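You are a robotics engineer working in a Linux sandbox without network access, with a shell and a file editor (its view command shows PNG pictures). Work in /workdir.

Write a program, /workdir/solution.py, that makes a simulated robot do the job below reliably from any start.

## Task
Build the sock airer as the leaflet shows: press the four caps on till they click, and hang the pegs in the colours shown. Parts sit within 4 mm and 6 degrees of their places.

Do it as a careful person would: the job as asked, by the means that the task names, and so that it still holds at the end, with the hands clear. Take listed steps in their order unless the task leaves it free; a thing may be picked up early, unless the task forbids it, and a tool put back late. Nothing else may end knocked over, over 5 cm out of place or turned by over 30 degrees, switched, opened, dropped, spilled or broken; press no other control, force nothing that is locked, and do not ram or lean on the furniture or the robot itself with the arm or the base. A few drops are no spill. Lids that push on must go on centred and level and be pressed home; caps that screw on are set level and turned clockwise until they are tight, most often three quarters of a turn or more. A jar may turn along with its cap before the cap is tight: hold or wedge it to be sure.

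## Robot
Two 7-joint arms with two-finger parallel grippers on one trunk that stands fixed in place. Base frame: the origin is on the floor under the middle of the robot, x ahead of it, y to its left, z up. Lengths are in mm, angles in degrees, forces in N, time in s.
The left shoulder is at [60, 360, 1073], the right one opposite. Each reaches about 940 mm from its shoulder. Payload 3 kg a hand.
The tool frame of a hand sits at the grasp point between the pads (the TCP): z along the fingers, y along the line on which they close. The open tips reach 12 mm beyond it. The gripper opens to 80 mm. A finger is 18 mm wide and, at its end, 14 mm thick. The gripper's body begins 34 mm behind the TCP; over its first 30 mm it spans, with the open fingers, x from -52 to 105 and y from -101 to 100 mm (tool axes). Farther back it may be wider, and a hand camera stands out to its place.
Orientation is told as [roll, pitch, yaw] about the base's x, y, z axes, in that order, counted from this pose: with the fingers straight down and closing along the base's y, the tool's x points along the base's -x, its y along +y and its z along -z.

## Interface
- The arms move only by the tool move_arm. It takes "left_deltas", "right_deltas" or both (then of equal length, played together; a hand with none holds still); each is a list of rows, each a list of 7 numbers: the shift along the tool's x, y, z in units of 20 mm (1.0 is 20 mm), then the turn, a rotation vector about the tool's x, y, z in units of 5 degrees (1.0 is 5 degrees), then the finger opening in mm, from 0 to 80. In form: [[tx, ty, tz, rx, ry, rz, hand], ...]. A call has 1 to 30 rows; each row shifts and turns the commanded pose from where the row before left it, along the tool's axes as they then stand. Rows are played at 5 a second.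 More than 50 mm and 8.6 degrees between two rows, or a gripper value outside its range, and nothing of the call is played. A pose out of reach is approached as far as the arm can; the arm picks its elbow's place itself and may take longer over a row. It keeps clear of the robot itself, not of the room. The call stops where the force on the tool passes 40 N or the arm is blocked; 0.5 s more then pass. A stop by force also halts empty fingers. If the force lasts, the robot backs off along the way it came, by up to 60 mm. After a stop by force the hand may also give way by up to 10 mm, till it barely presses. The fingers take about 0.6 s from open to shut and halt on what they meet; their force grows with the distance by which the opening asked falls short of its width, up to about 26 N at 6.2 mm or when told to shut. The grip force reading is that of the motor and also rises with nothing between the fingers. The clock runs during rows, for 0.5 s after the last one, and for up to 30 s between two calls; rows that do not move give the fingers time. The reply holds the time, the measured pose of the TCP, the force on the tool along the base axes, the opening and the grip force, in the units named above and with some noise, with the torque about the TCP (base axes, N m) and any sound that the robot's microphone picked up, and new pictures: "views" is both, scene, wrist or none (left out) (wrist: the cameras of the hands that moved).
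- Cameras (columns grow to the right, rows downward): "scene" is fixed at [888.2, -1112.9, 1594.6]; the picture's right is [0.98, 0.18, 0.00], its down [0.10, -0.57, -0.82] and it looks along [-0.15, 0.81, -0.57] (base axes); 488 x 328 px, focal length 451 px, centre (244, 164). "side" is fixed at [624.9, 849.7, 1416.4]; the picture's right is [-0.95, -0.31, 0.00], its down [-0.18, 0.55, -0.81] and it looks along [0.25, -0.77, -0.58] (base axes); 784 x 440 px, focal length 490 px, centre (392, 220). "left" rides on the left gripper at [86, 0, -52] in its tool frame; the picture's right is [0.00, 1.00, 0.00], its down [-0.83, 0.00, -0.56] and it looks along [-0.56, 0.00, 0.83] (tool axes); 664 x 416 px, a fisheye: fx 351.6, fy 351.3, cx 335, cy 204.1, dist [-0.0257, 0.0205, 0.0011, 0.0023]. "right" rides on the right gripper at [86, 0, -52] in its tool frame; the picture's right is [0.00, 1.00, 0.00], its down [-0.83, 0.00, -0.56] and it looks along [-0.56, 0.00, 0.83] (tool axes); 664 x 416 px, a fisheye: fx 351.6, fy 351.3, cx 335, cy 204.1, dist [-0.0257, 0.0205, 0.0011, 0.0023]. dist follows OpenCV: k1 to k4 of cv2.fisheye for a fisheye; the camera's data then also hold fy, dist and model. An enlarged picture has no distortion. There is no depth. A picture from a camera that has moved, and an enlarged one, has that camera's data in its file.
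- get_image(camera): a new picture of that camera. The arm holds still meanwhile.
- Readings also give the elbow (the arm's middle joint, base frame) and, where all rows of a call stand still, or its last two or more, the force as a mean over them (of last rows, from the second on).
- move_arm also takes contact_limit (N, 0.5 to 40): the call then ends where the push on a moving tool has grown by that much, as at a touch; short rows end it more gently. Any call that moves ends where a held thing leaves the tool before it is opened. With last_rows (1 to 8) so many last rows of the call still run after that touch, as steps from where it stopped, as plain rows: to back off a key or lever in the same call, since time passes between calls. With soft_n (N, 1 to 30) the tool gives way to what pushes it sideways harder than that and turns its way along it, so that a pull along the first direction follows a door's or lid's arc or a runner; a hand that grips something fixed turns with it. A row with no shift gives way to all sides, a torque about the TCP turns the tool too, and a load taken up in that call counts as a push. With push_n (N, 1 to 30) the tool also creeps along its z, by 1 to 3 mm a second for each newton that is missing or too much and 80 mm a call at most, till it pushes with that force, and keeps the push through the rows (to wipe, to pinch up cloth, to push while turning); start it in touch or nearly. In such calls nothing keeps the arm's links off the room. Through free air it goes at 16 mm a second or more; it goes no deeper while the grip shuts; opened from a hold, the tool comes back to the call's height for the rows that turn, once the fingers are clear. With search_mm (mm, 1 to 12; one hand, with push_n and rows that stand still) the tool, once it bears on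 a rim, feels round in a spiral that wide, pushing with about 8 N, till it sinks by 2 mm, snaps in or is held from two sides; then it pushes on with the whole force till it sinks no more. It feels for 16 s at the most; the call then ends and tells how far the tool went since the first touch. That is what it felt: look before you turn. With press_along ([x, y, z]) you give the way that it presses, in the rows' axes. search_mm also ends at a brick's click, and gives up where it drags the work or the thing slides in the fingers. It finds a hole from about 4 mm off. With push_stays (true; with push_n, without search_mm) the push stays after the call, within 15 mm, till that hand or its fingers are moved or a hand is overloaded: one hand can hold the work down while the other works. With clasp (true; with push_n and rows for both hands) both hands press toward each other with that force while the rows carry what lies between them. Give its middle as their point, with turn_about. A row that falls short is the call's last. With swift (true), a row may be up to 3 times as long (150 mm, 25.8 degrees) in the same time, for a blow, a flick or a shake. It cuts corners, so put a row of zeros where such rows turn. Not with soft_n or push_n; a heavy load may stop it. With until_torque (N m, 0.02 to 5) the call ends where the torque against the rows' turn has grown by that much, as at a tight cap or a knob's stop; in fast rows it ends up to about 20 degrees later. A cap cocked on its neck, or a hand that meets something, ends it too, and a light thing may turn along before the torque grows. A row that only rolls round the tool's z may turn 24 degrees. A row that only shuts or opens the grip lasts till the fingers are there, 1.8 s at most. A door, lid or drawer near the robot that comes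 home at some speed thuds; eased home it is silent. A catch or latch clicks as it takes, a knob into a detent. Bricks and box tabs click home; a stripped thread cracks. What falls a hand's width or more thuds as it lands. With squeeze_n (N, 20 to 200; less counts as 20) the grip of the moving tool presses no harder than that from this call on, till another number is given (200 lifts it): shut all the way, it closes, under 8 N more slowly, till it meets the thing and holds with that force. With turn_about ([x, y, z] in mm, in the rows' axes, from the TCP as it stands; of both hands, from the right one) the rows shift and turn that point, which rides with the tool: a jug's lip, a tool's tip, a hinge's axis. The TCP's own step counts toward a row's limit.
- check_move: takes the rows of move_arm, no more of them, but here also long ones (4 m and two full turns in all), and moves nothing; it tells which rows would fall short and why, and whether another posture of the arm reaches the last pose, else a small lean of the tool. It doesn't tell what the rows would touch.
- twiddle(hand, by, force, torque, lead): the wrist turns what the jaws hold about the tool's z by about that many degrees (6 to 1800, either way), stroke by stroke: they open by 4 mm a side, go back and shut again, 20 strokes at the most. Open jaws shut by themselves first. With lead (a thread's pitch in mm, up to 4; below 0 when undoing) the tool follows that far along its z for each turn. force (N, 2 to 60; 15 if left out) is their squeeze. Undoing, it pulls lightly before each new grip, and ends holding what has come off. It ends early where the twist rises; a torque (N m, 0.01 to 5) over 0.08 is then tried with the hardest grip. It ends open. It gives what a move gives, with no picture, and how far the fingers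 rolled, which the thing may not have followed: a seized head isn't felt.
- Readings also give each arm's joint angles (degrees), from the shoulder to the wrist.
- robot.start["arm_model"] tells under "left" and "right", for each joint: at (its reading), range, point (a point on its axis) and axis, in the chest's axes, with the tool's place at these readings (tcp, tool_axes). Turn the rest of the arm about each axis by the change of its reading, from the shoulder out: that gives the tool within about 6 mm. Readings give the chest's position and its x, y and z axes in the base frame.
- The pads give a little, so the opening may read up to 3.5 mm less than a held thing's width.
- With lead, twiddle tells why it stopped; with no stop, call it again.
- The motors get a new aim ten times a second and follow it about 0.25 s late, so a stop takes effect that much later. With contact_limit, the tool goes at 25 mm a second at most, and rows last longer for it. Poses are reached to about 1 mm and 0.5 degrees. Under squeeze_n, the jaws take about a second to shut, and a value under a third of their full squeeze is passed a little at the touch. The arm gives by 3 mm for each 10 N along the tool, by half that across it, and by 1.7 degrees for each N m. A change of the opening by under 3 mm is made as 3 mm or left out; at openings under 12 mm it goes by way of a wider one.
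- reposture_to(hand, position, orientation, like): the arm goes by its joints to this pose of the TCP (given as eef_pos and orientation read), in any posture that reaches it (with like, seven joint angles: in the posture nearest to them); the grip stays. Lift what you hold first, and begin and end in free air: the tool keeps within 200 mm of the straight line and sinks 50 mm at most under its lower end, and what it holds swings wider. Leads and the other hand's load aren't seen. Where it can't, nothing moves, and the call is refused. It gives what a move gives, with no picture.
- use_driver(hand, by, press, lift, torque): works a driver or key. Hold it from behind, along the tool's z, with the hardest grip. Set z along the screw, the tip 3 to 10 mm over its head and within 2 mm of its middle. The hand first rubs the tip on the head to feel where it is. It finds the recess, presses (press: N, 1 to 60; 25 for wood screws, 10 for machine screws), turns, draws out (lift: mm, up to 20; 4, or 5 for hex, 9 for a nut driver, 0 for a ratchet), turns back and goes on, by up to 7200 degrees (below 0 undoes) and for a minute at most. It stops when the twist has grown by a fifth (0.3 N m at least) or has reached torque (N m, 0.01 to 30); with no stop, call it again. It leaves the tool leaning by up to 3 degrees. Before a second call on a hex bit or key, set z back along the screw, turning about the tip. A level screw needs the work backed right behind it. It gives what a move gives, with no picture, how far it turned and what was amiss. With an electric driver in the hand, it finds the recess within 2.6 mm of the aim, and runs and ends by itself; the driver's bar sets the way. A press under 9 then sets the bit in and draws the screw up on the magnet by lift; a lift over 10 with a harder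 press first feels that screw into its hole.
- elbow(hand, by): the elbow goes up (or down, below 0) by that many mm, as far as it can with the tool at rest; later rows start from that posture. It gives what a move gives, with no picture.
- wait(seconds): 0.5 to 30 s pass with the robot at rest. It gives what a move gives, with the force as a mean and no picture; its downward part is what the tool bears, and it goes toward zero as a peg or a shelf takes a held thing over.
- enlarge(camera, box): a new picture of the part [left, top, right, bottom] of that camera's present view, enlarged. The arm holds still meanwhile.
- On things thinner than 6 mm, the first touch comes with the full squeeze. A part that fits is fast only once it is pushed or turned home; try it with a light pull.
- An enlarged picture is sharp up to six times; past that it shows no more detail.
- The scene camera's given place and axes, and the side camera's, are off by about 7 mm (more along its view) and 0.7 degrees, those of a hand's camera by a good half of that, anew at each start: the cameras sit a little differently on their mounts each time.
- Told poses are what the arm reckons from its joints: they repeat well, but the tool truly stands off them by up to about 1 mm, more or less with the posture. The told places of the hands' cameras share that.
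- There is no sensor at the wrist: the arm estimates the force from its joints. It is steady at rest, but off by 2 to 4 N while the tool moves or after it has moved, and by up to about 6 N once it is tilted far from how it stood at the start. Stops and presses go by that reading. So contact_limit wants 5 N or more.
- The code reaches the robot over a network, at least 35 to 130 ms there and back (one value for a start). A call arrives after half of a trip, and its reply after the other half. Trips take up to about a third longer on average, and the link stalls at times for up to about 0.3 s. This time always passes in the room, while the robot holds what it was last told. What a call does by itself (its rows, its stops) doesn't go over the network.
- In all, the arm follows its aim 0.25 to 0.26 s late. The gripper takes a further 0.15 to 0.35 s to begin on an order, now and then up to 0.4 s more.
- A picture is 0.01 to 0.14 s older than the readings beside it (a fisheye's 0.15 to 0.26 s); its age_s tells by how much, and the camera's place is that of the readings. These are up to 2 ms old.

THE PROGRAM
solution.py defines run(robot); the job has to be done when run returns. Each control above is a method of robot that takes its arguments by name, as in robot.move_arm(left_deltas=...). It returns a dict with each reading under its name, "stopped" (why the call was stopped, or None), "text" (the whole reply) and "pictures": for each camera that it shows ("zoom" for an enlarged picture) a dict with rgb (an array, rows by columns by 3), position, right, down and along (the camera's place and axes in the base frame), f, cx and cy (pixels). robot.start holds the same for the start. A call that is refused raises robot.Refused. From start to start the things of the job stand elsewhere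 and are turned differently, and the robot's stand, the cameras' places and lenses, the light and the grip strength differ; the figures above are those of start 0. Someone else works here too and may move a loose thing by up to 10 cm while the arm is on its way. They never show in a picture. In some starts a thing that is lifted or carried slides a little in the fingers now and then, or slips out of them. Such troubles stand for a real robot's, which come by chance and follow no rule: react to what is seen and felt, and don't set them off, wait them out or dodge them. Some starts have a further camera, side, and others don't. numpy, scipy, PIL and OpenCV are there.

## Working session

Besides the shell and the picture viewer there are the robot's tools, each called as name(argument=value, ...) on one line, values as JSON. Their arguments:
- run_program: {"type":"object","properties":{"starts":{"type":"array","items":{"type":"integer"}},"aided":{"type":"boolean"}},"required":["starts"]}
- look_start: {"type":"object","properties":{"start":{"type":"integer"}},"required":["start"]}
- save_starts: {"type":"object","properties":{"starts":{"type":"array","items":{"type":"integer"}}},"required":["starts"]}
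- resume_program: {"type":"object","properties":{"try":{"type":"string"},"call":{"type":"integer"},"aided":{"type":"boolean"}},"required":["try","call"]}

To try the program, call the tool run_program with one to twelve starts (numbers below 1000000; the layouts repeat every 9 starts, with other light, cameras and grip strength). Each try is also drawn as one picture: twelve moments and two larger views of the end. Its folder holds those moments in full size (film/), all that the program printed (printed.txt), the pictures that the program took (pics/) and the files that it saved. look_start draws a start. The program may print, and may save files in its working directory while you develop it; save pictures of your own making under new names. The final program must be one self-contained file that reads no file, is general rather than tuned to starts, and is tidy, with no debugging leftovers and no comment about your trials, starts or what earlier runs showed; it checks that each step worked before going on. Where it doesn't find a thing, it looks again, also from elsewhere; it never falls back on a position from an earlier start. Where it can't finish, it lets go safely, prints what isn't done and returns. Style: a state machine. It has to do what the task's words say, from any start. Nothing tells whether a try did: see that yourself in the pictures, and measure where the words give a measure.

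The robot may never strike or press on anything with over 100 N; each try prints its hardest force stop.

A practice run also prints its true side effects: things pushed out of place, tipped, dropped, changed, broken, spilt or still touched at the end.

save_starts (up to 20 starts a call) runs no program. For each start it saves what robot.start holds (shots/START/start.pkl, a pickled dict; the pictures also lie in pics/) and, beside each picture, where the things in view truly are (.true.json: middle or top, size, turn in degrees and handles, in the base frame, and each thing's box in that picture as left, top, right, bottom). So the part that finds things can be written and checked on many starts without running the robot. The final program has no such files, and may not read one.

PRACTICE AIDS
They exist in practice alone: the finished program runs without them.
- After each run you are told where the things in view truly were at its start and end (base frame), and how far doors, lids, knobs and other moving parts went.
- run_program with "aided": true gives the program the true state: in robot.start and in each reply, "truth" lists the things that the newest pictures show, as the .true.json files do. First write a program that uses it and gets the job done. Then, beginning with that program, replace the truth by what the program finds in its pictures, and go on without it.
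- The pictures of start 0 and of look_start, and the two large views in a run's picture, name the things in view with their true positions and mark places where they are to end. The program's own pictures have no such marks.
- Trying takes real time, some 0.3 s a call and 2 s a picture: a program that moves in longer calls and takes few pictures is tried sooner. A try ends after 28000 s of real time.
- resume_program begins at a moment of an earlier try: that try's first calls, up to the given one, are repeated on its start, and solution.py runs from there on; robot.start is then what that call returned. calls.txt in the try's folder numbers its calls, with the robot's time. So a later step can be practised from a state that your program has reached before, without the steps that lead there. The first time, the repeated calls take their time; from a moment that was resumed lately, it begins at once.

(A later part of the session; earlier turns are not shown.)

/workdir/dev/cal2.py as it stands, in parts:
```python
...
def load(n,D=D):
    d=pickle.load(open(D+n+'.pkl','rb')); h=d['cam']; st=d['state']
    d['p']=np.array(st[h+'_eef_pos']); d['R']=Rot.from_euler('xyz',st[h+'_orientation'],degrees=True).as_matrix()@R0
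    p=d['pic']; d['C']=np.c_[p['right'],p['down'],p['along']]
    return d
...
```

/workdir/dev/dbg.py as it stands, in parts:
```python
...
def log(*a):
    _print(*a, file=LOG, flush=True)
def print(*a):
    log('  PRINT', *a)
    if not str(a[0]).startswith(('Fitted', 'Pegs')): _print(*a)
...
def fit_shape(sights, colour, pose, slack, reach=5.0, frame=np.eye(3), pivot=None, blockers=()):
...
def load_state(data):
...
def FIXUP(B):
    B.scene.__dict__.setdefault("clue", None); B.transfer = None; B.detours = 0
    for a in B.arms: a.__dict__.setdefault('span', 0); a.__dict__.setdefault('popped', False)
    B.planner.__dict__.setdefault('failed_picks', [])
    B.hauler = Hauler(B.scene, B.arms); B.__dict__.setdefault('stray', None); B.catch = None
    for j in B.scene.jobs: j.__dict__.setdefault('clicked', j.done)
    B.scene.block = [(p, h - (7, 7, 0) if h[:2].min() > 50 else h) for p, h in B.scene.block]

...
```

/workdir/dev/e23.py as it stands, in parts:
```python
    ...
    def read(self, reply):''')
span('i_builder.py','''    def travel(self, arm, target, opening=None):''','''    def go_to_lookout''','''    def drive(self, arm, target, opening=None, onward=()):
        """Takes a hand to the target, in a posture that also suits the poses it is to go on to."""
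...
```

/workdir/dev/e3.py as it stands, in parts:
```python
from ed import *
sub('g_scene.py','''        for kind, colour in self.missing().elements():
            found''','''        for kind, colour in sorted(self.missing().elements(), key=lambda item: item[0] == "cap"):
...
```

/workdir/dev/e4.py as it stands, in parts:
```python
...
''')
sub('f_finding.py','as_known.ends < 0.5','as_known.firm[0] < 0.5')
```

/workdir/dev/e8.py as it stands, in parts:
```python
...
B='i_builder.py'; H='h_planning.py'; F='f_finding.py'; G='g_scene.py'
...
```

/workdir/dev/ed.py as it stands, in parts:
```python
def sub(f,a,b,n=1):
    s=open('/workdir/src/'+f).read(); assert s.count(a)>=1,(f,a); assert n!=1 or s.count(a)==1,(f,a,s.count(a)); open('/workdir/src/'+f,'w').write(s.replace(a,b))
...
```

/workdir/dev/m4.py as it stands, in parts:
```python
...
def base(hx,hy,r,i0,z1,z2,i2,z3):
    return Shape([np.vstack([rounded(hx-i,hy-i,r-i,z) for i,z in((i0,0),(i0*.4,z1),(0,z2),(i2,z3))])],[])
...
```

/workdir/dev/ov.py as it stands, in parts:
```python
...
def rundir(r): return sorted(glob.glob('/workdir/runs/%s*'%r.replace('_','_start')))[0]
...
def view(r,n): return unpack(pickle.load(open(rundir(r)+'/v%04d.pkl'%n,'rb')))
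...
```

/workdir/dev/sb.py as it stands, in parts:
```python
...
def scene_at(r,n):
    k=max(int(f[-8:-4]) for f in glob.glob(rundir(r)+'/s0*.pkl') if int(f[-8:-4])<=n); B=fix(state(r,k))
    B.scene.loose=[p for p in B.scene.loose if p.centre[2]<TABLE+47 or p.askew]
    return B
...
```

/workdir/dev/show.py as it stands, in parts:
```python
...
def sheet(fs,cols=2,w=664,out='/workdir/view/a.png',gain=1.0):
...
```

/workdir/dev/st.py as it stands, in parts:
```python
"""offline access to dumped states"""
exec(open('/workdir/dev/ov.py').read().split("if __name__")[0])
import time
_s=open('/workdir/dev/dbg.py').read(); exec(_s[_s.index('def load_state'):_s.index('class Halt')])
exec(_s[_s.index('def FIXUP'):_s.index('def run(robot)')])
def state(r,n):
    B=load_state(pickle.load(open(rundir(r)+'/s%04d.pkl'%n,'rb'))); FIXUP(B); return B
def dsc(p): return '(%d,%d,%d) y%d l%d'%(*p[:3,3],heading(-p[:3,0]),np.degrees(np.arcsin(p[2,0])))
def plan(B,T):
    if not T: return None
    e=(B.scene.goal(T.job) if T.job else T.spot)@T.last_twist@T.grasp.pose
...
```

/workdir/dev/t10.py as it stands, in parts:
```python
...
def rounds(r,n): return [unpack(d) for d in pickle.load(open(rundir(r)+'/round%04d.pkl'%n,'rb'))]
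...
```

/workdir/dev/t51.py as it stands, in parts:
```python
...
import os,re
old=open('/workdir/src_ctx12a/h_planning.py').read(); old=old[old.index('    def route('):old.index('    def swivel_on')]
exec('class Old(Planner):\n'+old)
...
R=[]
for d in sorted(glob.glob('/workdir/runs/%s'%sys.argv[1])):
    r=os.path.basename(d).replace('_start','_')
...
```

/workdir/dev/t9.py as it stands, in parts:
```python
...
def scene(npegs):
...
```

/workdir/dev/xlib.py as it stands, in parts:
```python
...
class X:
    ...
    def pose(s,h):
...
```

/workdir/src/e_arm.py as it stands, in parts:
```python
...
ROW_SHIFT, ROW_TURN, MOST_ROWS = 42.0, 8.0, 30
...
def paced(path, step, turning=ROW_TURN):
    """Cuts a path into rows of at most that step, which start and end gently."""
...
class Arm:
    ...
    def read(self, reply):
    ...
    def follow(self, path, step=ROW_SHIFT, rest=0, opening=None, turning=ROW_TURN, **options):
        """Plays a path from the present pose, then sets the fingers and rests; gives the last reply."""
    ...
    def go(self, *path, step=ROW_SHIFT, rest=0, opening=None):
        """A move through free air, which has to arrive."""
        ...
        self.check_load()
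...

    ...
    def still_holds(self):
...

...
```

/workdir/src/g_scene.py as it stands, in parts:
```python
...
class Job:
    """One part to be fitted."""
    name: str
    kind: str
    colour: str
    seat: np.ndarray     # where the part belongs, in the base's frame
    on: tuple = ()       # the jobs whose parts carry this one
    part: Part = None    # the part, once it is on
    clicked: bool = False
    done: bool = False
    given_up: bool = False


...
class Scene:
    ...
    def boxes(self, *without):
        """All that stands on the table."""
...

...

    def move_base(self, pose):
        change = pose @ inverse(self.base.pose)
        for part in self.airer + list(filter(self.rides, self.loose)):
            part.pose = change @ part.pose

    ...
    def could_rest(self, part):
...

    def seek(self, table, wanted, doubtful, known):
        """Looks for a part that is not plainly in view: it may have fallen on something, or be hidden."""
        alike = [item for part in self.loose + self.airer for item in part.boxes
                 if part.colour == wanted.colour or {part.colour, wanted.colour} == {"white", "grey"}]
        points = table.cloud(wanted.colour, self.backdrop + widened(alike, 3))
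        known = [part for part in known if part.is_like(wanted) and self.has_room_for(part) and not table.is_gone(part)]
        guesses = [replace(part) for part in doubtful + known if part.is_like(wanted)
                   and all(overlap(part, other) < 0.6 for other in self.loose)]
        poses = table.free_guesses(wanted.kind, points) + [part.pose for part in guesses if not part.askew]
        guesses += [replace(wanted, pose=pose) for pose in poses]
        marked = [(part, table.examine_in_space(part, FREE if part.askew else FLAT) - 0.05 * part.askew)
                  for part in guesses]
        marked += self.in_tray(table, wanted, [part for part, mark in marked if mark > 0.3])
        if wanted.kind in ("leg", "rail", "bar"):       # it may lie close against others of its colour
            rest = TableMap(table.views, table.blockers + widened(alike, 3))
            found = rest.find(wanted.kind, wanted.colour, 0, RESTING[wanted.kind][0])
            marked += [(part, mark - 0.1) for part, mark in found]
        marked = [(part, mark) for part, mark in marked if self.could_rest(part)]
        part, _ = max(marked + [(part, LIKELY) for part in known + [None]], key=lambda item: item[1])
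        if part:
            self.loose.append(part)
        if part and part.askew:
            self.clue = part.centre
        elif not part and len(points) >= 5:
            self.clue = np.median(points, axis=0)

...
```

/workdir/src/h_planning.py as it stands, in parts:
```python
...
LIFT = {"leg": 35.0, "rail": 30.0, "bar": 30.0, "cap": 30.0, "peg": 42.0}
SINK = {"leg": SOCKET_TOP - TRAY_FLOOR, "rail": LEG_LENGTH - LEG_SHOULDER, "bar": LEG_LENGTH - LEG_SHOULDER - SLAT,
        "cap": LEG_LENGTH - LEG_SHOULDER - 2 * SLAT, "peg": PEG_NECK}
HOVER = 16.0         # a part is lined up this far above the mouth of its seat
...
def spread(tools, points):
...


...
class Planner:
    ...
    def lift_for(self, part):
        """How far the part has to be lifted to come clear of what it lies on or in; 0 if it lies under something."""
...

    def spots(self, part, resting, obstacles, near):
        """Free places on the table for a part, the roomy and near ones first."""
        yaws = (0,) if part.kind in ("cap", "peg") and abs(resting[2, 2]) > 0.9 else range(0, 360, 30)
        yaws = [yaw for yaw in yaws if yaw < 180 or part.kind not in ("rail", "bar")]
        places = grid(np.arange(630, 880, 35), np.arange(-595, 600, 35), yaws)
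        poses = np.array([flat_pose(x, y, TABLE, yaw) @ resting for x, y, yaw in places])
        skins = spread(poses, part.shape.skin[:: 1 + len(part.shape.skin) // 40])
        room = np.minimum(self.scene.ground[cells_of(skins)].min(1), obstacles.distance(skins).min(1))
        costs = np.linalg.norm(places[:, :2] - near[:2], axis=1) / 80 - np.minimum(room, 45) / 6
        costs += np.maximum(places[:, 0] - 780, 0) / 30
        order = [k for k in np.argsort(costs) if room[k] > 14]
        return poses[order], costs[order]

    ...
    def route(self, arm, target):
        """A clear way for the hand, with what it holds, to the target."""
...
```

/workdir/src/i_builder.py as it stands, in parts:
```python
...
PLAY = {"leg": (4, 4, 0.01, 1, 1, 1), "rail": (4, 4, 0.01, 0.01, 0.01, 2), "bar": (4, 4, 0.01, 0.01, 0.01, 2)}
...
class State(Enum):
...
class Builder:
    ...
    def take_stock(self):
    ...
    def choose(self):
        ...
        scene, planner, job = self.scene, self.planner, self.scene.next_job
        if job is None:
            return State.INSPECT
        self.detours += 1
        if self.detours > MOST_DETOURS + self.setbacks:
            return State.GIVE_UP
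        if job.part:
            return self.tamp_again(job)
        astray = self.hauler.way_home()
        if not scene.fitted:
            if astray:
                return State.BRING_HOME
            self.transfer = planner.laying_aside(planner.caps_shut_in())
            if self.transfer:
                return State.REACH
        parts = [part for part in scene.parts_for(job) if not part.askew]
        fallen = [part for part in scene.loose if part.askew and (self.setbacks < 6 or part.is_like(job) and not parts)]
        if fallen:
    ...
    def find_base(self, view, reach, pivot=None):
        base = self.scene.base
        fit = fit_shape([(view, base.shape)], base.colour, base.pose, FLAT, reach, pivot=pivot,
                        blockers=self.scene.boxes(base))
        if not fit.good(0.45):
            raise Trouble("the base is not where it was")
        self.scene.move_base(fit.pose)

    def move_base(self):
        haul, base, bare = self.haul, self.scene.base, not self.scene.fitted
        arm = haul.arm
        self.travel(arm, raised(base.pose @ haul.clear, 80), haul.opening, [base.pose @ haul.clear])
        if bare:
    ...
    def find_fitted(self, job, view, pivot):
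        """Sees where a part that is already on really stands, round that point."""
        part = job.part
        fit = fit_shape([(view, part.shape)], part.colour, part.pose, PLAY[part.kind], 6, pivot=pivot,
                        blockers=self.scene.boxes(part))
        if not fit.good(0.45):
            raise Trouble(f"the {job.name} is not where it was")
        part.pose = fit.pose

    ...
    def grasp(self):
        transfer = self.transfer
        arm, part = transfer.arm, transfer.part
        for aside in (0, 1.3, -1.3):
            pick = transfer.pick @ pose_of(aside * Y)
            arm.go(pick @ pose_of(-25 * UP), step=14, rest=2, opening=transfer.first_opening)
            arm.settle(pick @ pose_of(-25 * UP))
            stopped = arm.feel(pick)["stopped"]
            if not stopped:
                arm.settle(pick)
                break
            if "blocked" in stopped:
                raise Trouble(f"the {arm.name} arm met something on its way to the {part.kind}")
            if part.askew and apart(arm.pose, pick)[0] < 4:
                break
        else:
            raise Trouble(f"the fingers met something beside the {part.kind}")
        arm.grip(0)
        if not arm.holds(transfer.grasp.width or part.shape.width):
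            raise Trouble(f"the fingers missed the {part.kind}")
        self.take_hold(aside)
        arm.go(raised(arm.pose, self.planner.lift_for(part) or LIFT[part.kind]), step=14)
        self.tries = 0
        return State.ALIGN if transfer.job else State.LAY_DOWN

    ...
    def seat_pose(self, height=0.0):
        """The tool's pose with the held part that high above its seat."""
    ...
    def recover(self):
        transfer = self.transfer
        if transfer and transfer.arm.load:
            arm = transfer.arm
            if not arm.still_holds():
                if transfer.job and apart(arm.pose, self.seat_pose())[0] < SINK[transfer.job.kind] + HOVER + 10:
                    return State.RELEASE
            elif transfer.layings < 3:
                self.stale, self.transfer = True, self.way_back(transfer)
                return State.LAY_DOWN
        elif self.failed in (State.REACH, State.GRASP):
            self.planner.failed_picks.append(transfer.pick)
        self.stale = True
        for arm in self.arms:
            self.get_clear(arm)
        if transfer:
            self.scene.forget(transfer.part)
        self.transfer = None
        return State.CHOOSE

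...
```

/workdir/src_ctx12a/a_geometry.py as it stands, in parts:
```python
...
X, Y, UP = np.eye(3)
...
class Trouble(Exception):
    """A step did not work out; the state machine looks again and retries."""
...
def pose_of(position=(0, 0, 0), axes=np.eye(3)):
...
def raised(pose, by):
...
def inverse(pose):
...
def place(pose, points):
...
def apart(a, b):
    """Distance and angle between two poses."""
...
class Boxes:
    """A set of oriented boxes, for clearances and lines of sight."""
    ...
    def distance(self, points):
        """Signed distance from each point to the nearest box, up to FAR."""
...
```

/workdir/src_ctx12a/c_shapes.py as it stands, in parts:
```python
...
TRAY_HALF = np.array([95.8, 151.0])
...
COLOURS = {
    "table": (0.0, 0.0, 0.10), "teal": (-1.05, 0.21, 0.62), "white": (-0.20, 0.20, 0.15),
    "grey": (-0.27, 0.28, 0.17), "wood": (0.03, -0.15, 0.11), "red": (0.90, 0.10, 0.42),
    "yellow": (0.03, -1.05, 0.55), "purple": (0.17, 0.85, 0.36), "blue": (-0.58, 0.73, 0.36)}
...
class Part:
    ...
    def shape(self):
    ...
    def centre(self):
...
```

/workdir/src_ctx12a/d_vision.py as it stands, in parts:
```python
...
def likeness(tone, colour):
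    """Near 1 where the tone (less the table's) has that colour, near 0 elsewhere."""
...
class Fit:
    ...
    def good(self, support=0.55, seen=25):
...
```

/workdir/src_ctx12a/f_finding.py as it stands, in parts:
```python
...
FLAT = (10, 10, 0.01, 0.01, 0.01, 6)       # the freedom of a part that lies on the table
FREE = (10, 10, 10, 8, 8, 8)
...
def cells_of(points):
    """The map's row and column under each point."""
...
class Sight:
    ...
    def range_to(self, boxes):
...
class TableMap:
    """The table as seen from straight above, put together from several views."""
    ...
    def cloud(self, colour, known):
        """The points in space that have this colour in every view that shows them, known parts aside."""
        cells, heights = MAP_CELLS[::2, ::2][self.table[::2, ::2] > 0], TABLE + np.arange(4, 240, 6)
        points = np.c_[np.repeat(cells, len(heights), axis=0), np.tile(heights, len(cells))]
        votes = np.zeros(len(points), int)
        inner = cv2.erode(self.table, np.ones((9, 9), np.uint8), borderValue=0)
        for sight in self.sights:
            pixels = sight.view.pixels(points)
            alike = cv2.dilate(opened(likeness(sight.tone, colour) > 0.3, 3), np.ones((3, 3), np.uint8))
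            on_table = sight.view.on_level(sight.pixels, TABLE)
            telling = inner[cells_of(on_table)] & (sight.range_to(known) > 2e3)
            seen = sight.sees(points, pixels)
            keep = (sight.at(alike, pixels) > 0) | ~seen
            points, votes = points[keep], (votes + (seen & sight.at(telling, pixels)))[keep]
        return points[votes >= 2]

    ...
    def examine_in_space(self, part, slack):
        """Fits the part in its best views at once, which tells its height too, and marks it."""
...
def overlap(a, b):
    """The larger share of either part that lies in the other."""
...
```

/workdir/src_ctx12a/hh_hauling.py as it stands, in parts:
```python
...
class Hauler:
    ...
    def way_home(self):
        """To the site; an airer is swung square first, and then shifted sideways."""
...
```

```bash
cd /workdir/dev; export OMP_NUM_THREADS=1; python3 - <<'E'
exec(open('ed.py').read())
sub('i_builder.py','''        if not fit.good(0.45):
            raise Trouble(f"the {job.name} is not where it was")
        part.pose = fit.pose
''','''        if not fit.good(0.45):
            scene.doubt(job)
            raise Trouble(f"the {job.name} is not where it was")
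        if part.kind != "leg" and np.linalg.norm(place(fit.pose, part.shape.core) - part.core, axis=1).max() > 6:
            scene.move_base(fit.pose @ inverse(part.pose) @ scene.base.pose)       # the whole airer has been pushed
            self.stale = True
        part.pose, job.doubted = fit.pose, False
''')
sub('i_builder.py','''        part = job.part
        fit = fit_shape([(view, part.shape)], part.colour, part.pose, PLAY[part.kind], 6, pivot=pivot,
                        blockers=self.scene.boxes(part))
''','''        scene, part = self.scene, job.part
        fit = fit_shape([(view, part.shape)], part.colour, part.pose, PLAY[part.kind], 6, pivot=pivot,
                        blockers=scene.boxes(part))
''')
sub('g_scene.py','''    done: bool = False
''','''    done: bool = False
    doubted: bool = False
''')
sub('g_scene.py','''    def move_base(self, pose):
''','''    def doubt(self, job):
        """A part that is missed once is sought at its place on the base; missed again, it has to be fitted anew."""
        job.part.pose = self.base.pose @ job.seat
        if job.doubted and not any(other.part for other in self.jobs if job in other.on and other.kind == "cap"):
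            job.part, job.done = None, False
            for other in self.jobs:
                if not all(support.part for support in other.on):
                    other.part, other.done = None, False
        job.doubted = not job.doubted

    def move_base(self, pose):
''')
sub('i_builder.py','''        astray = self.hauler.way_home()
        if not scene.fitted:''','''        astray = not (scene.fitted and self.failed is State.BRING_HOME) and self.hauler.way_home()
        if not scene.fitted:''')
sub('i_builder.py','''        arm.go(raised(arm.pose, self.planner.lift_for(part) or LIFT[part.kind]), step=14)
''','''        eased = self.planner.easing(part) @ arm.pose
        arm.go(eased, raised(eased, self.planner.lift_for(part) or LIFT[part.kind]), step=14)
''')
sub('h_planning.py','''    def spots(self, part, resting''','''    def easing(self, part):
        """The motion that levels a slat which hangs on a leg's pin, where it would jam."""
        if part.kind in ("rail", "bar"):
            holes = place(part.pose, np.outer((1, -1), (part.shape.length / 2 - 13) * X))
            legs = Boxes([item for leg in self.scene.fitted if leg.kind == "leg" for item in leg.boxes])
            for hole in sorted(holes[legs.distance(holes) < 1], key=lambda hole: -hole[2]):
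                return pose_of(hole, Rotation.align_vectors(UP, part.pose[:3, 2])[0].as_matrix()) @ pose_of(-hole)
        return np.eye(4)

    def spots(self, part, resting''')
sub('i_builder.py','''            if not arm.still_holds():
                if transfer.job and apart(arm.pose, self.seat_pose())[0] < SINK[transfer.job.kind] + HOVER + 10:
                    return State.RELEASE
            elif transfer.layings < 3:
''','''            hover = SINK[arm.load.kind] + HOVER
            at_seat = transfer.job and apart(arm.pose, self.seat_pose())[0] < hover + 10
            if not arm.still_holds():
                if at_seat:
                    return State.RELEASE
            elif transfer.layings < 3:
                if at_seat:
                    arm.follow([raised(arm.pose, self.seat_pose(hover + 30)[2, 3] - arm.pose[2, 3])], step=8)
''')
s=open('dbg.py').read()
s=s.replace("j.__dict__.setdefault('clicked', j.done)","j.__dict__.setdefault('clicked', j.done); j.__dict__.setdefault('doubted', False)")
open('dbg.py','w').write(s)
E
python3 ld.py; sed -n '/^class Boxes/,/^def widened/p' ../src/a_geometry.py;  ./lg.sh 033_410 190 > /tmp/l.txt; grep -n "TROUBLE\|DROP" /tmp/l.txt | head -20; source show.sh; show 033_410 380 500 | grep -v "fit #.*cap 0.[0-8]\|PRINT Set" | cut -c1-200 | head -120
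```

```text
class Boxes:
    """A set of oriented boxes, for clearances and lines of sight."""
    FAR = 110.0

    def __init__(self, items):
        self.poses = np.array([pose for pose, _ in items]).reshape(-1, 4, 4)
        self.halves = np.array([half for _, half in items], float).reshape(-1, 3)
        self.spans = np.einsum("nab,nb->na", np.abs(self.poses[:, :3, :3]), self.halves)

    def distance(self, points):
        """Signed distance from each point to the nearest box, up to FAR."""
        points = np.asarray(points, np.float32)
        flat = points.reshape(-1, 3)
        nearest = np.full(len(flat), self.FAR, np.float32)
        low, high = flat.min(0, initial=1e9) - self.FAR, flat.max(0, initial=-1e9) + self.FAR
        near = np.all((self.poses[:, :3, 3] + self.spans > low) & (self.poses[:, :3, 3] - self.spans < high), axis=1)
        for pose, half in zip(self.poses[near].astype(np.float32), self.halves[near].astype(np.float32)):
            a, b, c = (np.abs((flat - pose[:3, 3]) @ pose[:3, :3]) - half).T
            outside = np.sqrt(np.maximum(a, 0) ** 2 + np.maximum(b, 0) ** 2 + np.maximum(c, 0) ** 2)
            nearest = np.minimum(nearest, outside + np.minimum(np.maximum(np.maximum(a, b), c), 0))
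        return nearest.reshape(points.shape[:-1])

    def first_hit(self, eye, rays, margin=0.0):
        """How far each ray runs from the eye before it meets a box."""
        nearest = np.full(len(rays), 1e4)
        for pose, half in zip(self.poses, self.halves + margin):
            start, ray = (eye - pose[:3, 3]) @ pose[:3, :3], rays @ pose[:3, :3] + 1e-12
            a, b = (-half - start) / ray, (half - start) / ray
            enter, leave = np.minimum(a, b).max(1), np.maximum(a, b).min(1)
            nearest = np.where((enter < leave) & (leave > 0), np.minimum(enter, nearest), nearest)
        return nearest

    def hide(self, eye, points, margin=0.0):
        """Which points have a box between them and the eye."""
        return self.first_hit(eye, unit(points - eye), margin) < np.linalg.norm(points - eye, axis=1) - 1.5 * margin


def box(xs, ys, zs):
    """An axis-parallel box as (pose, half sizes)."""
    spans = np.array([xs, ys, zs], float)
    return pose_of(spans.mean(1)), np.abs(spans[:, 1] - spans[:, 0]) / 2


def widened(items, by):
26: TROUBLE the bar is not where it was
132: DROP far left leg row 3 of 19 [745.6 433.1 847.6]
134: TROUBLE the leg has slipped from the left hand
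248: DROP far left cap row 16 of 20 [776.9 94.2 1045.1]
250: TROUBLE the cap has slipped from the right hand
255: TROUBLE the far left cap is not in its place
324: TROUBLE the cap does not go in
401: TROUBLE the cap does not go in
460: TROUBLE the cap does not go in
549: TROUBLE no hand can fetch the teal cap
667: DROP red peg 2 of the near bar row 9 of 17 [763.7 -97.2 1086. ]
670: TROUBLE the peg has slipped from the right hand
718: TROUBLE the peg is not where it was
TAKE_STOCK #381 t=653
 PRINT Not seen yet: teal cap
 STOCK {'peg': 8, 'cap': 3} base [685.8 2.1] 1 cpu 12
LOOK_CLOSER #381 t=653
TAKE_STOCK #388 t=681
 PRINT Not seen yet: teal cap
 STOCK {'peg': 8, 'cap': 3} base [685.9 2. ] 1 cpu 12
LOOK_ROUND #388 t=681
TAKE_STOCK #397 t=708
 PRINT Not seen yet: teal cap
 STOCK {'peg': 8, 'cap': 3} base [685.8 2.1] 1 cpu 15
LOOK_CLOSER #397 t=708
TAKE_STOCK #404 t=741
 PRINT Not seen yet: teal cap
 STOCK {'peg': 8, 'cap': 3} base [688.9 0.8] 0 cpu 15
 PLAN right cap (607,-312) y135 l29 -> far left cap (761,127) y-165 l29 m58 o32/32 cpu 1s
 fit #407 cap 1.00/43 e1.0 moved [0.9 0.5 0. ] [-0. -0. -0.] 
 fit #407 cap 1.00/43 e1.0 moved [0.9 0.5 0. ] [-0. -0. -0.] 
 #412 t=773 r 8.0 [609.1, -312.5, 758.4] F [-1.5, 0.7, 1.6] w 32.5 
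 #416 t=776 r [608.4, -311.3, 757.8] F [-0.8, 1.5, 1.9] w 18.6 
 load #419 cap best 0.89 slid [0. 0.2 -0.8] [-0.2 1.2 -0.1] cpu 0.0
 fit #419 bar 0.74/376 e0.7 moved [-1.1 0.7 0. ] [-0. -0. 0.5] err [-0.2 -0.5 0. ]
 load #421 cap best 0.89 slid [0. -0. 0.2] [-0.1 -1.2 -0. ] cpu 0.0
 fit #421 bar 0.72/378 e0.7 moved [-0.2 -0.2 0. ] [-0. -0. 0.] err [-0.4 -0.7 0. ]
 #426 t=789 r 12 [759.7, 129.5, 977.7] F [0.3, -1.3, 3.6] w 18.6 STOP 
 #427 t=791 r 12 [760.2, 129.5, 977.8] F [0.9, -1.6, 4.0] w 18.6 STOP 
 #428 t=793 r 16 [760.3, 129.7, 977.8] F [0.2, -0.4, 5.0] w 18.6 STOP 
 load #431 cap best 0.85 slid [0.2 -0.1 -0.4] [0.1 0.5 0. ] cpu 0.0
 fit #431 bar 0.69/377 e0.7 moved [0.4 0.1 0. ] [-0. -0. -0.] err [0. -0.6 0. ]
 #436 t=801 r 12 [759.1, 128.3, 976.4] F [-1.5, 0.2, 4.7] w 18.6 STOP 
 #437 t=803 r 12 [758.3, 128.9, 976.2] F [-0.6, 0.2, 3.7] w 18.6 STOP 
 #438 t=804 r 16 [757.9, 128.3, 975.9] F [-1.2, -0.1, 4.4] w 18.6 STOP 
 load #441 cap best 0.85 slid [-0. 0. 0.1] [-0. 0.1 -0. ] cpu 0.0
 fit #441 bar 0.70/376 e0.7 moved [-0.3 -0.3 0. ] [-0. -0. -0.] err [-1.4 -0.9 0. ]
 #446 t=812 r 12 [762.9, 129.1, 978.2] F [-0.4, 0.4, 3.2] w 18.6 STOP 
 #447 t=814 r 12 [763.0, 129.6, 978.2] F [0.1, 0.3, 4.5] w 18.6 STOP 
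 #448 t=816 r 16 [763.7, 129.8, 978.0] F [-0.3, -0.4, 5.6] w 18.6 STOP 
 load #451 cap best 0.83 slid [-0.1 0.1 0.1] [-0.1 0.1 -0.1] cpu 0.0
 fit #451 bar 0.70/376 e0.7 moved [0.3 -0.3 0. ] [-0. -0. -0.] err [-1.1 -0.1 0. ]
 #453 t=822 r 12 [756.0, 128.0, 975.1] F [-1.5, -1.0, 3.0] w 18.6 STOP 
 #454 t=824 r 12 [755.5, 127.0, 975.0] F [-1.4, -0.4, 3.6] w 18.6 STOP 
 #455 t=826 r 16 [755.6, 127.4, 974.8] F [-1.8, -0.6, 4.4] w 18.6 STOP 
 load #458 cap best 0.88 slid [0.8 -0.1 -0.5] [-0. 0. -0.] cpu 0.0
 fit #458 bar 0.71/375 e0.7 moved [-0.2 0.6 0. ] [-0. -0. 0.] err [-1.2 -0.5 0. ]
 #463 t=834 r 12 [765.4, 129.7, 978.2] F [-0.5, 0.4, 4.9] w 18.6 STOP 
 #464 t=835 r 12 [765.3, 130.3, 978.3] F [-0.1, 0.3, 5.4] w 18.6 STOP 
 #465 t=837 r 16 [765.5, 130.3, 978.2] F [0.1, -0.8, 5.6] w 18.6 STOP 
 TROUBLE the cap does not go in
RECOVER #466 t=839
 #468 t=847 r 8.0 [734.9, -279.2, 757.4] F [-1.1, -0.2, 4.0] w 18.6 STOP 
LOOK_ROUND #470 t=850
TAKE_STOCK #479 t=868
 STOCK {'peg': 8, 'cap': 4} base [686.1 1.9] 1 cpu 9
 FALLEN cap teal [600.4 85. 755.8] axis [0. 0. 100.] askew
LOOK_CLOSER #479 t=868
 SWIVEL left 3 [659.7 179.3 1060.1] [23. 8. -6. 115. -6. 44. 19.] -> [-21. 10. 40. 115. -16. 45. 26.] off 1 moved 0.7 0.1 dt 3.6
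TAKE_STOCK #491 t=903
 STOCK {'peg': 8, 'cap': 4} base [688.8 0.8] 1 cpu 13
 FALLEN peg yellow [847.9 -399.3 790.4] axis [-43. 33. 84.] askew
 FALLEN cap teal [602.9 83.8 755.8] axis [0. 0. 100.] askew
RETRIEVE #491 t=903
 PLAN right peg (829,-391) y-65 l33 -> SPOT (749,-525) y59 l-26 m51 o32/32 cpu 2s
 !! #494 yellow dolly peg is at [834.0, -388.0, 786.0] model [847.9 -399.3 790.4] 
 fit #494 peg 0.56/52 e0.5 moved [0.9 0.5 -0.4] [0.8 0.5 -0.9] err [14.8 -10.8 4. ]
 fit #494 peg_above 1.00/50 e1.0 moved [0.8 0.3 0. ] [-0.6 0.3 0. ] err [-1. -0.3 0. ]
 #497 t=933 r 8.0 [831.2, -391.1, 827.2] F [1.0, -0.1, 2.2] w 32.2 
```

```bash
cd /workdir/dev; export OMP_NUM_THREADS=1; sed -n 248,256p /tmp/l.txt; python3 - <<'E'
exec(open('/workdir/dev/st.py').read())
r='033_410'; ns=sorted(int(f[-8:-4]) for f in glob.glob(rundir(r)+'/v0*.pkl')); print([n for n in ns if 360<n<660])
ims=[view(r,n).rgb.astype(np.uint8)[::-1,::-1] for n in ([n for n in ns if 360<n<375][-1:]+[407,419,458])]
sheet(ims,2,664)
E
```

```text
 DROP far left cap row 16 of 20 [776.9 94.2 1045.1]
 #366 t=628 r [760.4, 128.2, 992.5] F [-1.2, 0.3, 2.9] w 0.0 
 TROUBLE the cap has slipped from the right hand
 PRINT Setback in ALIGN: the cap has slipped from the right hand
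RECOVER #366 t=628
 fit #369 cap 0.00/35 e0.0 moved [0. -0. -0.] [0. 0. 0.] 
 fit #371 cap 0.00/41 e0.0 moved [-0. 0. -0.] [-0. -0. -0.] 
 TROUBLE the far left cap is not in its place
 PRINT Setback in VERIFY: the far left cap is not in its place
[369, 371, 407, 419, 421, 431, 441, 451, 458, 494, 518, 527, 529, 539, 546, 556, 563, 587, 598, 608, 615, 625, 632, 634, 656]
```

View /workdir/view/a.png

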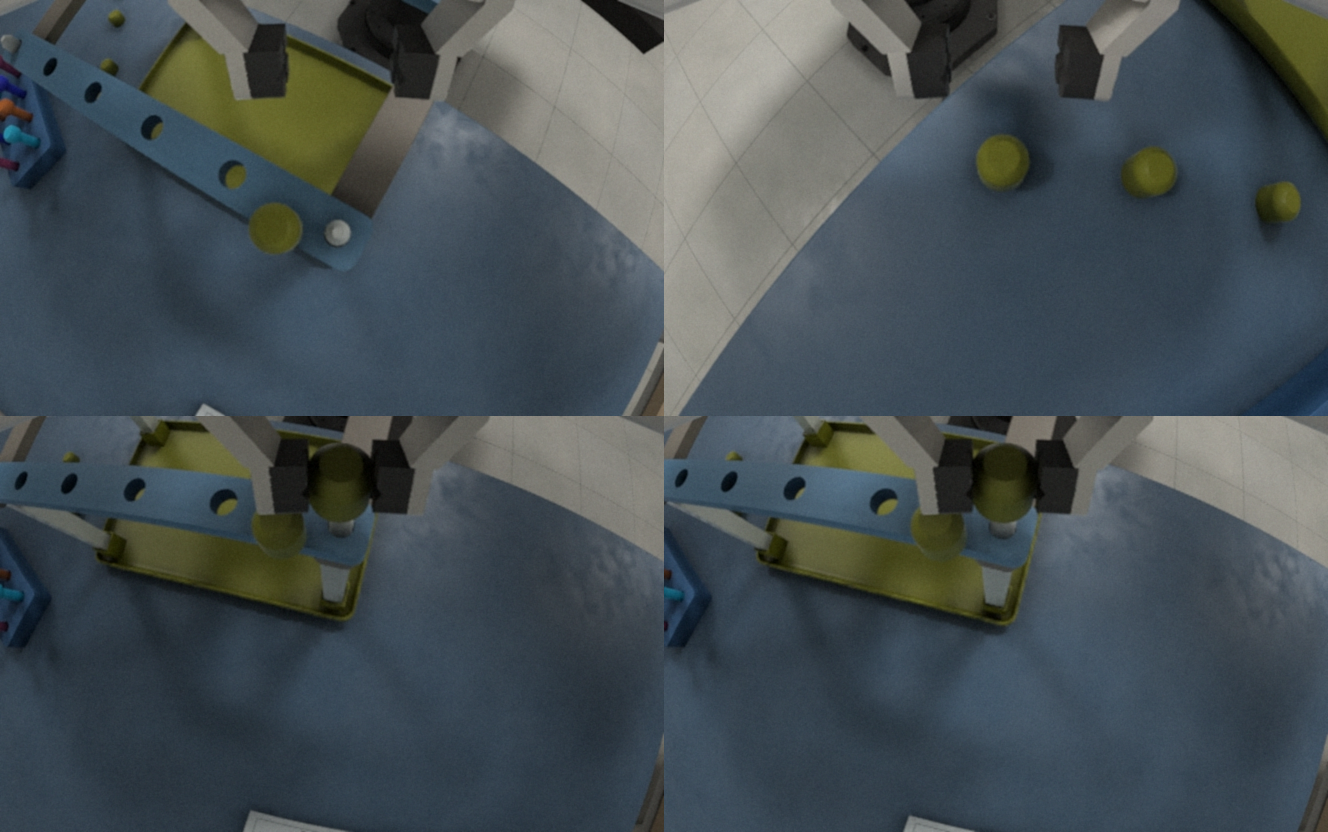

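```bash
cd /workdir/dev; export OMP_NUM_THREADS=1; python3 - <<'E'
exec(open('ed.py').read())
sub('f_finding.py','''            telling = inner[cells_of(on_table)] & (sight.range_to(known) > 2e3)
''','''            telling = inner[cells_of(on_table)] & (sight.range_to(known) > np.minimum(sight.range + 20, 2e3))
''')
E
python3 ld.py; python3 sb.py 033_410:381,388,397,404; cat > t52.py <<'E'
exec(open('/workdir/dev/sb.py').read().rsplit('if __name__',1)[0])
r,n=sys.argv[1].split(':'); n=int(n)
V=rounds(r,n); B=scene_at(r,n); S=B.scene
_c=TableMap.cloud
def cloud(s,*a):
    p=_c(s,*a); print(len(p),np.round(p[::max(1,len(p)//12)]).tolist()); return p
TableMap.cloud=cloud
_e=TableMap.examine_in_space
def ex(s,p,*a):
    m=_e(s,p,*a); print('  ',np.round(p.centre),np.round(p.pose[:3,2]*100),round(m,2),S.could_rest(p)); return m
TableMap.examine_in_space=ex
print(S.take_stock(V),S.clue)
E
python3 t52.py 033_410:381;  python3 t52.py 033_410:388
```

```text
033_410 381 v4 10s c0.76 p0.67 MISS [('cap', 'teal')] clue
033_410 388 v7 12s c0.76 p0.87 MISS [('cap', 'teal')] clue
033_410 397 v11 16s c0.78 p0.87 MISS [('cap', 'teal')] clue
033_410 404 v14 15s c0.78 p0.80 MISS [('cap', 'teal')] clue
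324 [[795.0, -370.0, 846.0], [815.0, -385.0, 828.0], [820.0, -380.0, 810.0], [825.0, -380.0, 798.0], [830.0, -385.0, 810.0], [835.0, -390.0, 804.0], [840.0, -395.0, 810.0], [845.0, -400.0, 786.0], [845.0, -385.0, 810.0], [850.0, -390.0, 804.0], [860.0, -405.0, 744.0], [865.0, -405.0, 780.0]]
   [ 832. -387.  786.] [  0.   0. 100.] 0.67 True
   [ 832. -387.  786.] [  0.   0. 100.] 0.67 True
   [ 830. -389.  819.] [-63.  27.  73.] 0.49 True
   [ 812. -373.  840.] [ 63. -44. -64.] 0.61 True
   [ 848. -399.  791.] [-45.  33.  83.] 0.71 True
   [ 843. -389.  812.] [ 66. -26. -71.] 0.51 True
   [ 849. -400.  790.] [-44.  34.  83.] 0.7 True
   [ 851. -401.  802.] [ 53. -43. -73.] 0.5 True
   [ 833. -388.  786.] [ -1.   2. 100.] 0.55 False
   [ 833. -388.  786.] [ -1.   2. 100.] 0.56 False
380 [[595.0, -120.0, 954.0], [660.0, 160.0, 942.0], [765.0, 110.0, 948.0], [815.0, -285.0, 828.0], [825.0, -290.0, 798.0], [830.0, -290.0, 798.0], [835.0, -290.0, 798.0], [840.0, -285.0, 810.0], [850.0, -355.0, 816.0], [855.0, -350.0, 798.0], [860.0, -350.0, 822.0], [870.0, -355.0, 810.0], [885.0, -355.0, 792.0]]
   [ 852. -347.  819.] [-74.  28.  61.] 0.58 False
   [ 848. -346.  821.] [ 86. -34. -38.] 0.35 False
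   [ 853. -348.  818.] [-74.  31.  60.] 0.54 False
   [ 850. -346.  819.] [ 86. -36. -37.] 0.33 False
   [ 854. -348.  817.] [-74.  33.  58.] 0.52 False
   [ 860. -347.  809.] [ 74. -33. -58.] 0.24 False
[('cap', 'teal')] [ 835. -290.  816.]
126 [[595.0, -120.0, 954.0], [645.0, 145.0, 930.0], [765.0, 110.0, 948.0], [825.0, -290.0, 810.0], [825.0, -285.0, 822.0], [830.0, -290.0, 828.0], [830.0, -280.0, 816.0], [835.0, -280.0, 816.0], [850.0, -355.0, 810.0], [850.0, -345.0, 810.0], [855.0, -350.0, 792.0], [855.0, -345.0, 816.0], [860.0, -350.0, 816.0]]
   [1032.  449.  750.] [  -0.   -0. -100.] 0.42 False
   [ 854. -347.  813.] [ 17.   1. -98.] 0.36 False
   [ 853. -347.  817.] [-16.  -1.  99.] 0.54 False
   [ 854. -347.  813.] [ 17.   3. -98.] 0.36 False
   [ 853. -347.  817.] [-16.  -2.  99.] 0.55 False
   [1032.  449.  750.] [  -1.    2. -100.] 0.42 False
[('cap', 'teal')] [ 832.5 -290.   816. ]
```

```bash
cd /workdir/dev; export OMP_NUM_THREADS=1; python3 - <<'E'
exec(open('ed.py').read())
sub('f_finding.py','''            telling = inner[cells_of(on_table)] & (sight.range_to(known) > np.minimum(sight.range + 20, 2e3))
''','''            to_known = sight.range_to(known)
            screened = cv2.erode((to_known > sight.range + 20).astype(np.uint8), np.ones((5, 5), np.uint8))
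            telling = inner[cells_of(on_table)] & ((to_known > 2e3) | screened)
''')
sub('g_scene.py','''                 if part.colour == wanted.colour or {part.colour, wanted.colour} == {"white", "grey"}]
''','''                 if likeness(np.array(COLOURS[part.colour]), wanted.colour) > 0.3]
''')
sub('g_scene.py','''        marked = [(part, table.examine_in_space(part, FREE if part.askew else FLAT) - 0.05 * part.askew)
                  for part in guesses]
''','''        marked = [(part, table.examine_in_space(part, FREE if part.askew else FLAT) - 0.05 * part.askew
                   + 0.08 * any(part.in_block and overlap(part, other) > 0.8 for other in known)) for part in guesses]
''')
E
python3 ld.py; python3 - <<'E'
exec(open('/workdir/dev/st.py').read())
for w in COLOURS: print(w,[(c,round(float(likeness(np.array(COLOURS[c]),w)),2)) for c in COLOURS if c!=w and likeness(np.array(COLOURS[c]),w)>0.1])
E
python3 t52.py 033_410:381 | tail -n +11;  python3 t52.py 033_410:388
```

```text
table [('wood', 0.15)]
teal [('table', 0.1), ('white', 0.22), ('grey', 0.28), ('blue', 0.38)]
white [('grey', 0.8)]
grey [('white', 0.87)]
wood [('table', 0.21)]
red []
yellow [('wood', 0.12)]
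purple []
blue [('grey', 0.16)]
   [ 833. -388.  786.] [ -1.   2. 100.] 0.56 False
0 []
[('cap', 'teal')] None
0 []
   [1032.  449.  750.] [  -0.   -0. -100.] 0.42 False
   [1032.  449.  750.] [  -1.    2. -100.] 0.42 False
[('cap', 'teal')] None
```

```bash
cd /workdir/dev; export OMP_NUM_THREADS=1; python3 - <<'E'
import glob,re,os
for d in sorted(glob.glob('/workdir/runs/0[23]*_start*')):
    if not os.path.exists(d+'/log.txt'): continue
    L=open(d+'/log.txt').read().split('\n'); st=''
    for i,l in enumerate(L):
        m=re.match(r'([A-Z_]+) #',l)
        if m: st=m[1]
        if 'TROUBLE' in l and 'slipped' in l and not any('DROP' in x for x in L[i-4:i]):
            prev=[x for x in L[i-4:i] if re.match(r'\s+#\d+',x)]
            print(os.path.basename(d),st,l.split()[2],re.sub(r'F \[.*?\] ','',prev[-1].strip())[:100] if prev else '')
E
```

```text
025_start101 LAY_DOWN bar #44 t=79 r  [746.0, -101.7, 845.7] w 0.0 STOPPED stopped in row 5 (right hand): the held thing left 
025_start102 ALIGN leg #88 t=157 l  [824.0, 497.1, 793.1] w 0.0 STOPPED stopped in row 1 (left hand): the held thing left t
025_start102 LAY_DOWN leg #177 t=324 l  [805.2, 390.8, 791.9] w 0.0 STOPPED stopped in row 15 (left hand): the held thing left
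025_start102 LAY_DOWN leg #228 t=421 l  [808.3, 275.1, 829.8] w 0.0 STOPPED stopped in row 20 (left hand): the held thing left
025_start102 GRASP leg #260 t=500 l  [816.7, 256.1, 792.2] w 0.0 STOPPED stopped in row 3 (left hand): the held thing left 
025_start106 ALIGN peg #604 t=999 r  [728.6, -172.2, 1062.4] w 0.0 STOPPED stopped in row 7 (right hand): the held thing le
025_start107 GRASP bar #27 t=49 r  [632.8, -104.8, 784.7] w 0.0 STOPPED stopped in row 3 (right hand): the held thing left 
025_start107 LAY_DOWN bar #49 t=93 r  [682.4, -191.2, 860.9] w 0.0 STOPPED stopped in row 5 (right hand): the held thing left 
028_start8 LAY_DOWN peg #612 t=1104 r  [706.8, -181.1, 982.7] w 0.0 STOPPED stopped in row 15 (right hand): the held thing l
028_start8 ALIGN peg #771 t=1569 r  [702.3, -211.2, 1031.3] w 0.0 STOPPED stopped in row 8 (right hand): the held thing l
029_start206 GRASP cap #117 t=214 r  [675.1, -80.1, 897.6] w 0.0 STOPPED stopped in row 10 (right hand): the held thing lef
029_start207 GRASP peg #172 t=403 l  [725.2, 8.1, 815.3] w 0.0 STOPPED stopped in row 9 (left hand): the held thing left th
029_start208 GRASP peg #81 t=161 r  [732.5, 50.4, 818.7] w 0.0 STOPPED stopped in row 5 (right hand): the held thing left t
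030_start300 ALIGN cap #299 t=511 r  [744.0, -230.8, 991.1] w 0.0 STOPPED stopped in row 7 (right hand): the held thing lef
030_start300 ALIGN peg #550 t=957 r  [758.5, -139.5, 1086.2] w 0.0 STOPPED stopped in row 9 (right hand): the held thing le
030_start301 LAY_DOWN leg #198 t=383 l  [794.8, 284.4, 785.2] w 0.0 STOPPED stopped in row 7 (left hand): the held thing left 
030_start303 INSERT peg #707 t=1400 r 12 [617.6, 20.8, 992.8] w 0.0 STOPPED stopped in row 14 (right hand): the held thing l
030_start306 GRASP leg #167 t=291 l  [763.9, 490.3, 791.7] w 0.0 STOPPED stopped in row 3 (left hand): the held thing left 
030_start306 ALIGN rail #255 t=442 l  [701.9, -95.0, 1001.6] w 0.0 STOPPED stopped in row 17 (left hand): the held thing lef
030_start308 ALIGN leg #126 t=226 l  [693.2, 173.9, 840.3] w 0.0 STOPPED stopped in row 7 (left hand): the held thing left 
033_start402 LAY_DOWN bar #58 t=103 r  [772.3, -594.3, 783.0] w 0.0 STOPPED stopped in row 20 (right hand): the held thing lef
033_start402 GRASP bar #332 t=589 r  [768.8, -524.3, 783.5] w 0.0 STOPPED stopped in row 3 (right hand): the held thing lef
033_start402 LAY_DOWN peg #743 t=1386 r  [699.3, -282.6, 897.7] w 0.0 STOPPED stopped in row 17 (right hand): the held thing l
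033_start403 LAY_DOWN peg #475 t=797 r  [636.7, -336.2, 818.4] w 0.0 STOPPED stopped in row 13 (right hand): the held thing le
033_start408 GRASP leg #57 t=119 l  [808.4, 311.7, 789.7] w 0.0 STOPPED stopped in row 3 (left hand): the held thing left t
033_start408 GRASP leg #124 t=289 l  [837.0, 326.2, 807.5] w 0.0 STOPPED stopped in row 3 (left hand): the held thing left 
033_start408 ALIGN leg #217 t=497 l  [721.4, 243.8, 840.2] w 0.0 STOPPED stopped in row 6 (left hand): the held thing left 
033_start408 GRASP bar #412 t=871 r  [769.8, -594.3, 785.3] w 0.0 STOPPED stopped in row 3 (right hand): the held thing lef
033_start408 ALIGN cap #481 t=992 r  [773.4, -101.5, 1066.9] w 0.0 STOPPED stopped in row 11 (right hand): the held thing l
033_start409 LAY_DOWN leg #94 t=175 l  [836.6, 277.5, 814.8] w 0.0 STOPPED stopped in row 4 (left hand): the held thing left t
```

```bash
cd /workdir/dev; export OMP_NUM_THREADS=1; python3 - <<'E'
exec(open('ed.py').read())
sub('f_finding.py','''            to_known = sight.range_to(known)
            screened = cv2.erode((to_known > sight.range + 20).astype(np.uint8), np.ones((5, 5), np.uint8))
            telling = inner[cells_of(on_table)] & ((to_known > 2e3) | screened)
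''','''            telling = inner[cells_of(on_table)] & (sight.range_to(known) > 2e3)
''')
import glob,re,os
for d in sorted(glob.glob('/workdir/runs/0[23]*_start*')):
    if not os.path.exists(d+'/log.txt'): continue
    L=open(d+'/log.txt').read().split('\n')
    for i,l in enumerate(L):
        if 'TROUBLE the cap has slipped' in l:
            prev=[x for x in L[i-4:i] if re.match(r'\s+(#\d+|DROP)',x)]
            j=next((k for k in range(i,len(L)) if L[k].startswith(('RETRIEVE','REACH','BRING')) ),len(L))
            F=[x.strip() for x in L[i:j] if 'FALLEN' in x or 'Not seen' in x]
            print(os.path.basename(d),re.findall(r'\[.*?\]',prev[0])[0] if prev else '', F[-1:] )
E
```

```text
022_start1 [ 781.  -153.8 1025.2] []
022_start1 [675.4, -400.0, 754.0] []
022_start1 [645.9, -289.1, 755.2] []
022_start1 [ 678.  -150.2  997.1] []
029_start206 [728.2, -331.7, 756.8] []
030_start300 [695.9, -322.9, 758.0] []
033_start400 [ 678.2 -183.4  974.7] []
033_start400 [ 566.2  -80.7 1048.2] ['PRINT Not seen yet: teal cap']
033_start402 [ 760.7 -188.4  982.2] []
033_start402 [ 650.5 -180.8  990.7] []
033_start403 [659.2, -360.1, 754.7] []
033_start404 [ 735.8 -231.  1026.2] []
033_start404 [ 669.5   28.3 1086.8] ['FALLEN cap teal [656.1  81.  755.8] axis [  0.   0. 100.] askew']
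033_start407 [ 646.9 -293.4  890.1] []
033_start408 [695.2, -323.8, 757.8] ['FALLEN cap teal [662.8  13.8 755.8] axis [  0.   0. 100.] askew']
033_start410 [720.2, -368.3, 758.9] ['PRINT Not seen yet: teal cap']
```

```bash
cd /workdir/dev; export OMP_NUM_THREADS=1; cat > t53.py <<'E'
exec(open('/workdir/dev/st.py').read())
import os,re
R=[]
for d in sorted(glob.glob('/workdir/runs/%s'%sys.argv[1])):
    r=os.path.basename(d).replace('_start','_')
    for l in open(d+'/log.txt'):
        m=re.match(r'(ALIGN) #(\d+)',l)
        if not m: continue
        n=int(m[2]); B=load_state(pickle.load(open(d+'/s%04d.pkl'%n,'rb'))); T=B.transfer; FIXUP(B); B.transfer=T
        if not T or not T.arm.load: continue
        a=T.arm
        tg=B.seat_pose(SINK[T.part.kind]+HOVER)
        if apart(a.pose,tg)[0]<30: continue
        t=time.process_time()
        w=np.array(paced([a.pose,*B.planner.route(a,tg)],ROW_SHIFT)); c=spread(w@a.hold,T.part.shape.centre[None])[:,0]
        over=np.all(np.abs(place(inverse(B.scene.base.pose),c)[:,:2])<TRAY_HALF-10,axis=1)
        R.append((T.part.kind,len(w),(c[:,0]<590).sum(),over.sum(),c[:,0].min(),c[:,0].max(),c[:,2].max(),time.process_time()-t,r,n,T.job.name))
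for k in ('leg','rail','bar','cap','peg'):
    A=np.array([x[1:8] for x in R if x[0]==k]); print(k,len(A),A.mean(0).round(2),A[:,3].min(),A[:,4].max())
for x in sorted(R,key=lambda x:-x[2])[:8]: print('%s %d edge %d tray %d x %.0f..%.0f z %.0f %.1f %s %d %s'%x)
E
(python3 t53.py '030_start30[0-3]' > /tmp/a1.txt & python3 t53.py '030_start30[4-8]' > /tmp/a2.txt; wait); cat /tmp/a1.txt /tmp/a2.txt
```

```text
leg 17 [ 22.71   1.24   6.53 668.6  788.69 960.83   0.16] 528.5064121602945 860.225809940309
rail 8 [  17.      0.      6.75  646.59  699.19 1052.41    0.15] 607.529630635605 732.1517922314358
bar 8 [  18.38    0.      5.12  679.07  775.19 1026.42    0.21] 612.6135746513683 825.6929870736049
cap 18 [  15.06    0.      5.39  644.95  730.04 1036.86    0.15] 601.6206922524635 823.17024056318
peg 34 [  14.74    0.      5.62  686.62  820.48 1056.48    0.14] 609.1411554455949 889.9072953938582
leg 30 edge 13 tray 6 x 555..770 z 954 0.2 030_303 242 near left leg
leg 23 edge 8 tray 6 x 529..769 z 1056 0.3 030_300 192 near left leg
leg 23 edge 0 tray 3 x 758..860 z 927 0.1 030_300 83 far right leg
leg 23 edge 0 tray 14 x 609..770 z 1054 0.3 030_300 115 near right leg
leg 18 edge 0 tray 6 x 673..770 z 989 0.2 030_300 154 far left leg
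rail 19 edge 0 tray 10 x 627..686 z 1062 0.3 030_300 212 right rail
rail 17 edge 0 tray 4 x 660..687 z 1044 0.1 030_300 236 left rail
bar 20 edge 0 tray 4 x 740..796 z 1042 0.2 030_300 256 far bar
leg 21 [ 19.33   0.     6.   671.11 777.3  933.85   0.1 ] 600.9386669940108 853.4212208046251
rail 11 [  16.91    0.      6.64  649.74  717.92 1039.6     0.14] 604.4295362983521 795.9956303899485
bar 10 [  18.7     0.      5.    685.04  804.68 1018.34    0.15] 613.351126117174 875.0985614447832
cap 20 [  14.7     0.      4.6   655.42  738.13 1032.57    0.11] 612.495723380668 822.9204130767562
peg 37 [  15.27    0.      5.59  693.55  804.49 1055.48    0.12] 612.2654815731524 883.6641353017355
leg 18 edge 0 tray 2 x 744..828 z 911 0.1 030_304 106 far right leg
leg 18 edge 0 tray 10 x 614..733 z 927 0.1 030_304 142 near right leg
leg 15 edge 0 tray 3 x 712..759 z 905 0.0 030_304 176 far left leg
leg 26 edge 0 tray 5 x 614..758 z 927 0.1 030_304 235 near left leg
rail 17 edge 0 tray 10 x 667..709 z 1052 0.1 030_304 252 right rail
rail 18 edge 0 tray 4 x 604..686 z 1056 0.1 030_304 272 left rail
bar 19 edge 0 tray 3 x 759..828 z 1009 0.1 030_304 294 far bar
bar 17 edge 0 tray 6 x 613..746 z 1008 0.1 030_304 319 near bar
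```

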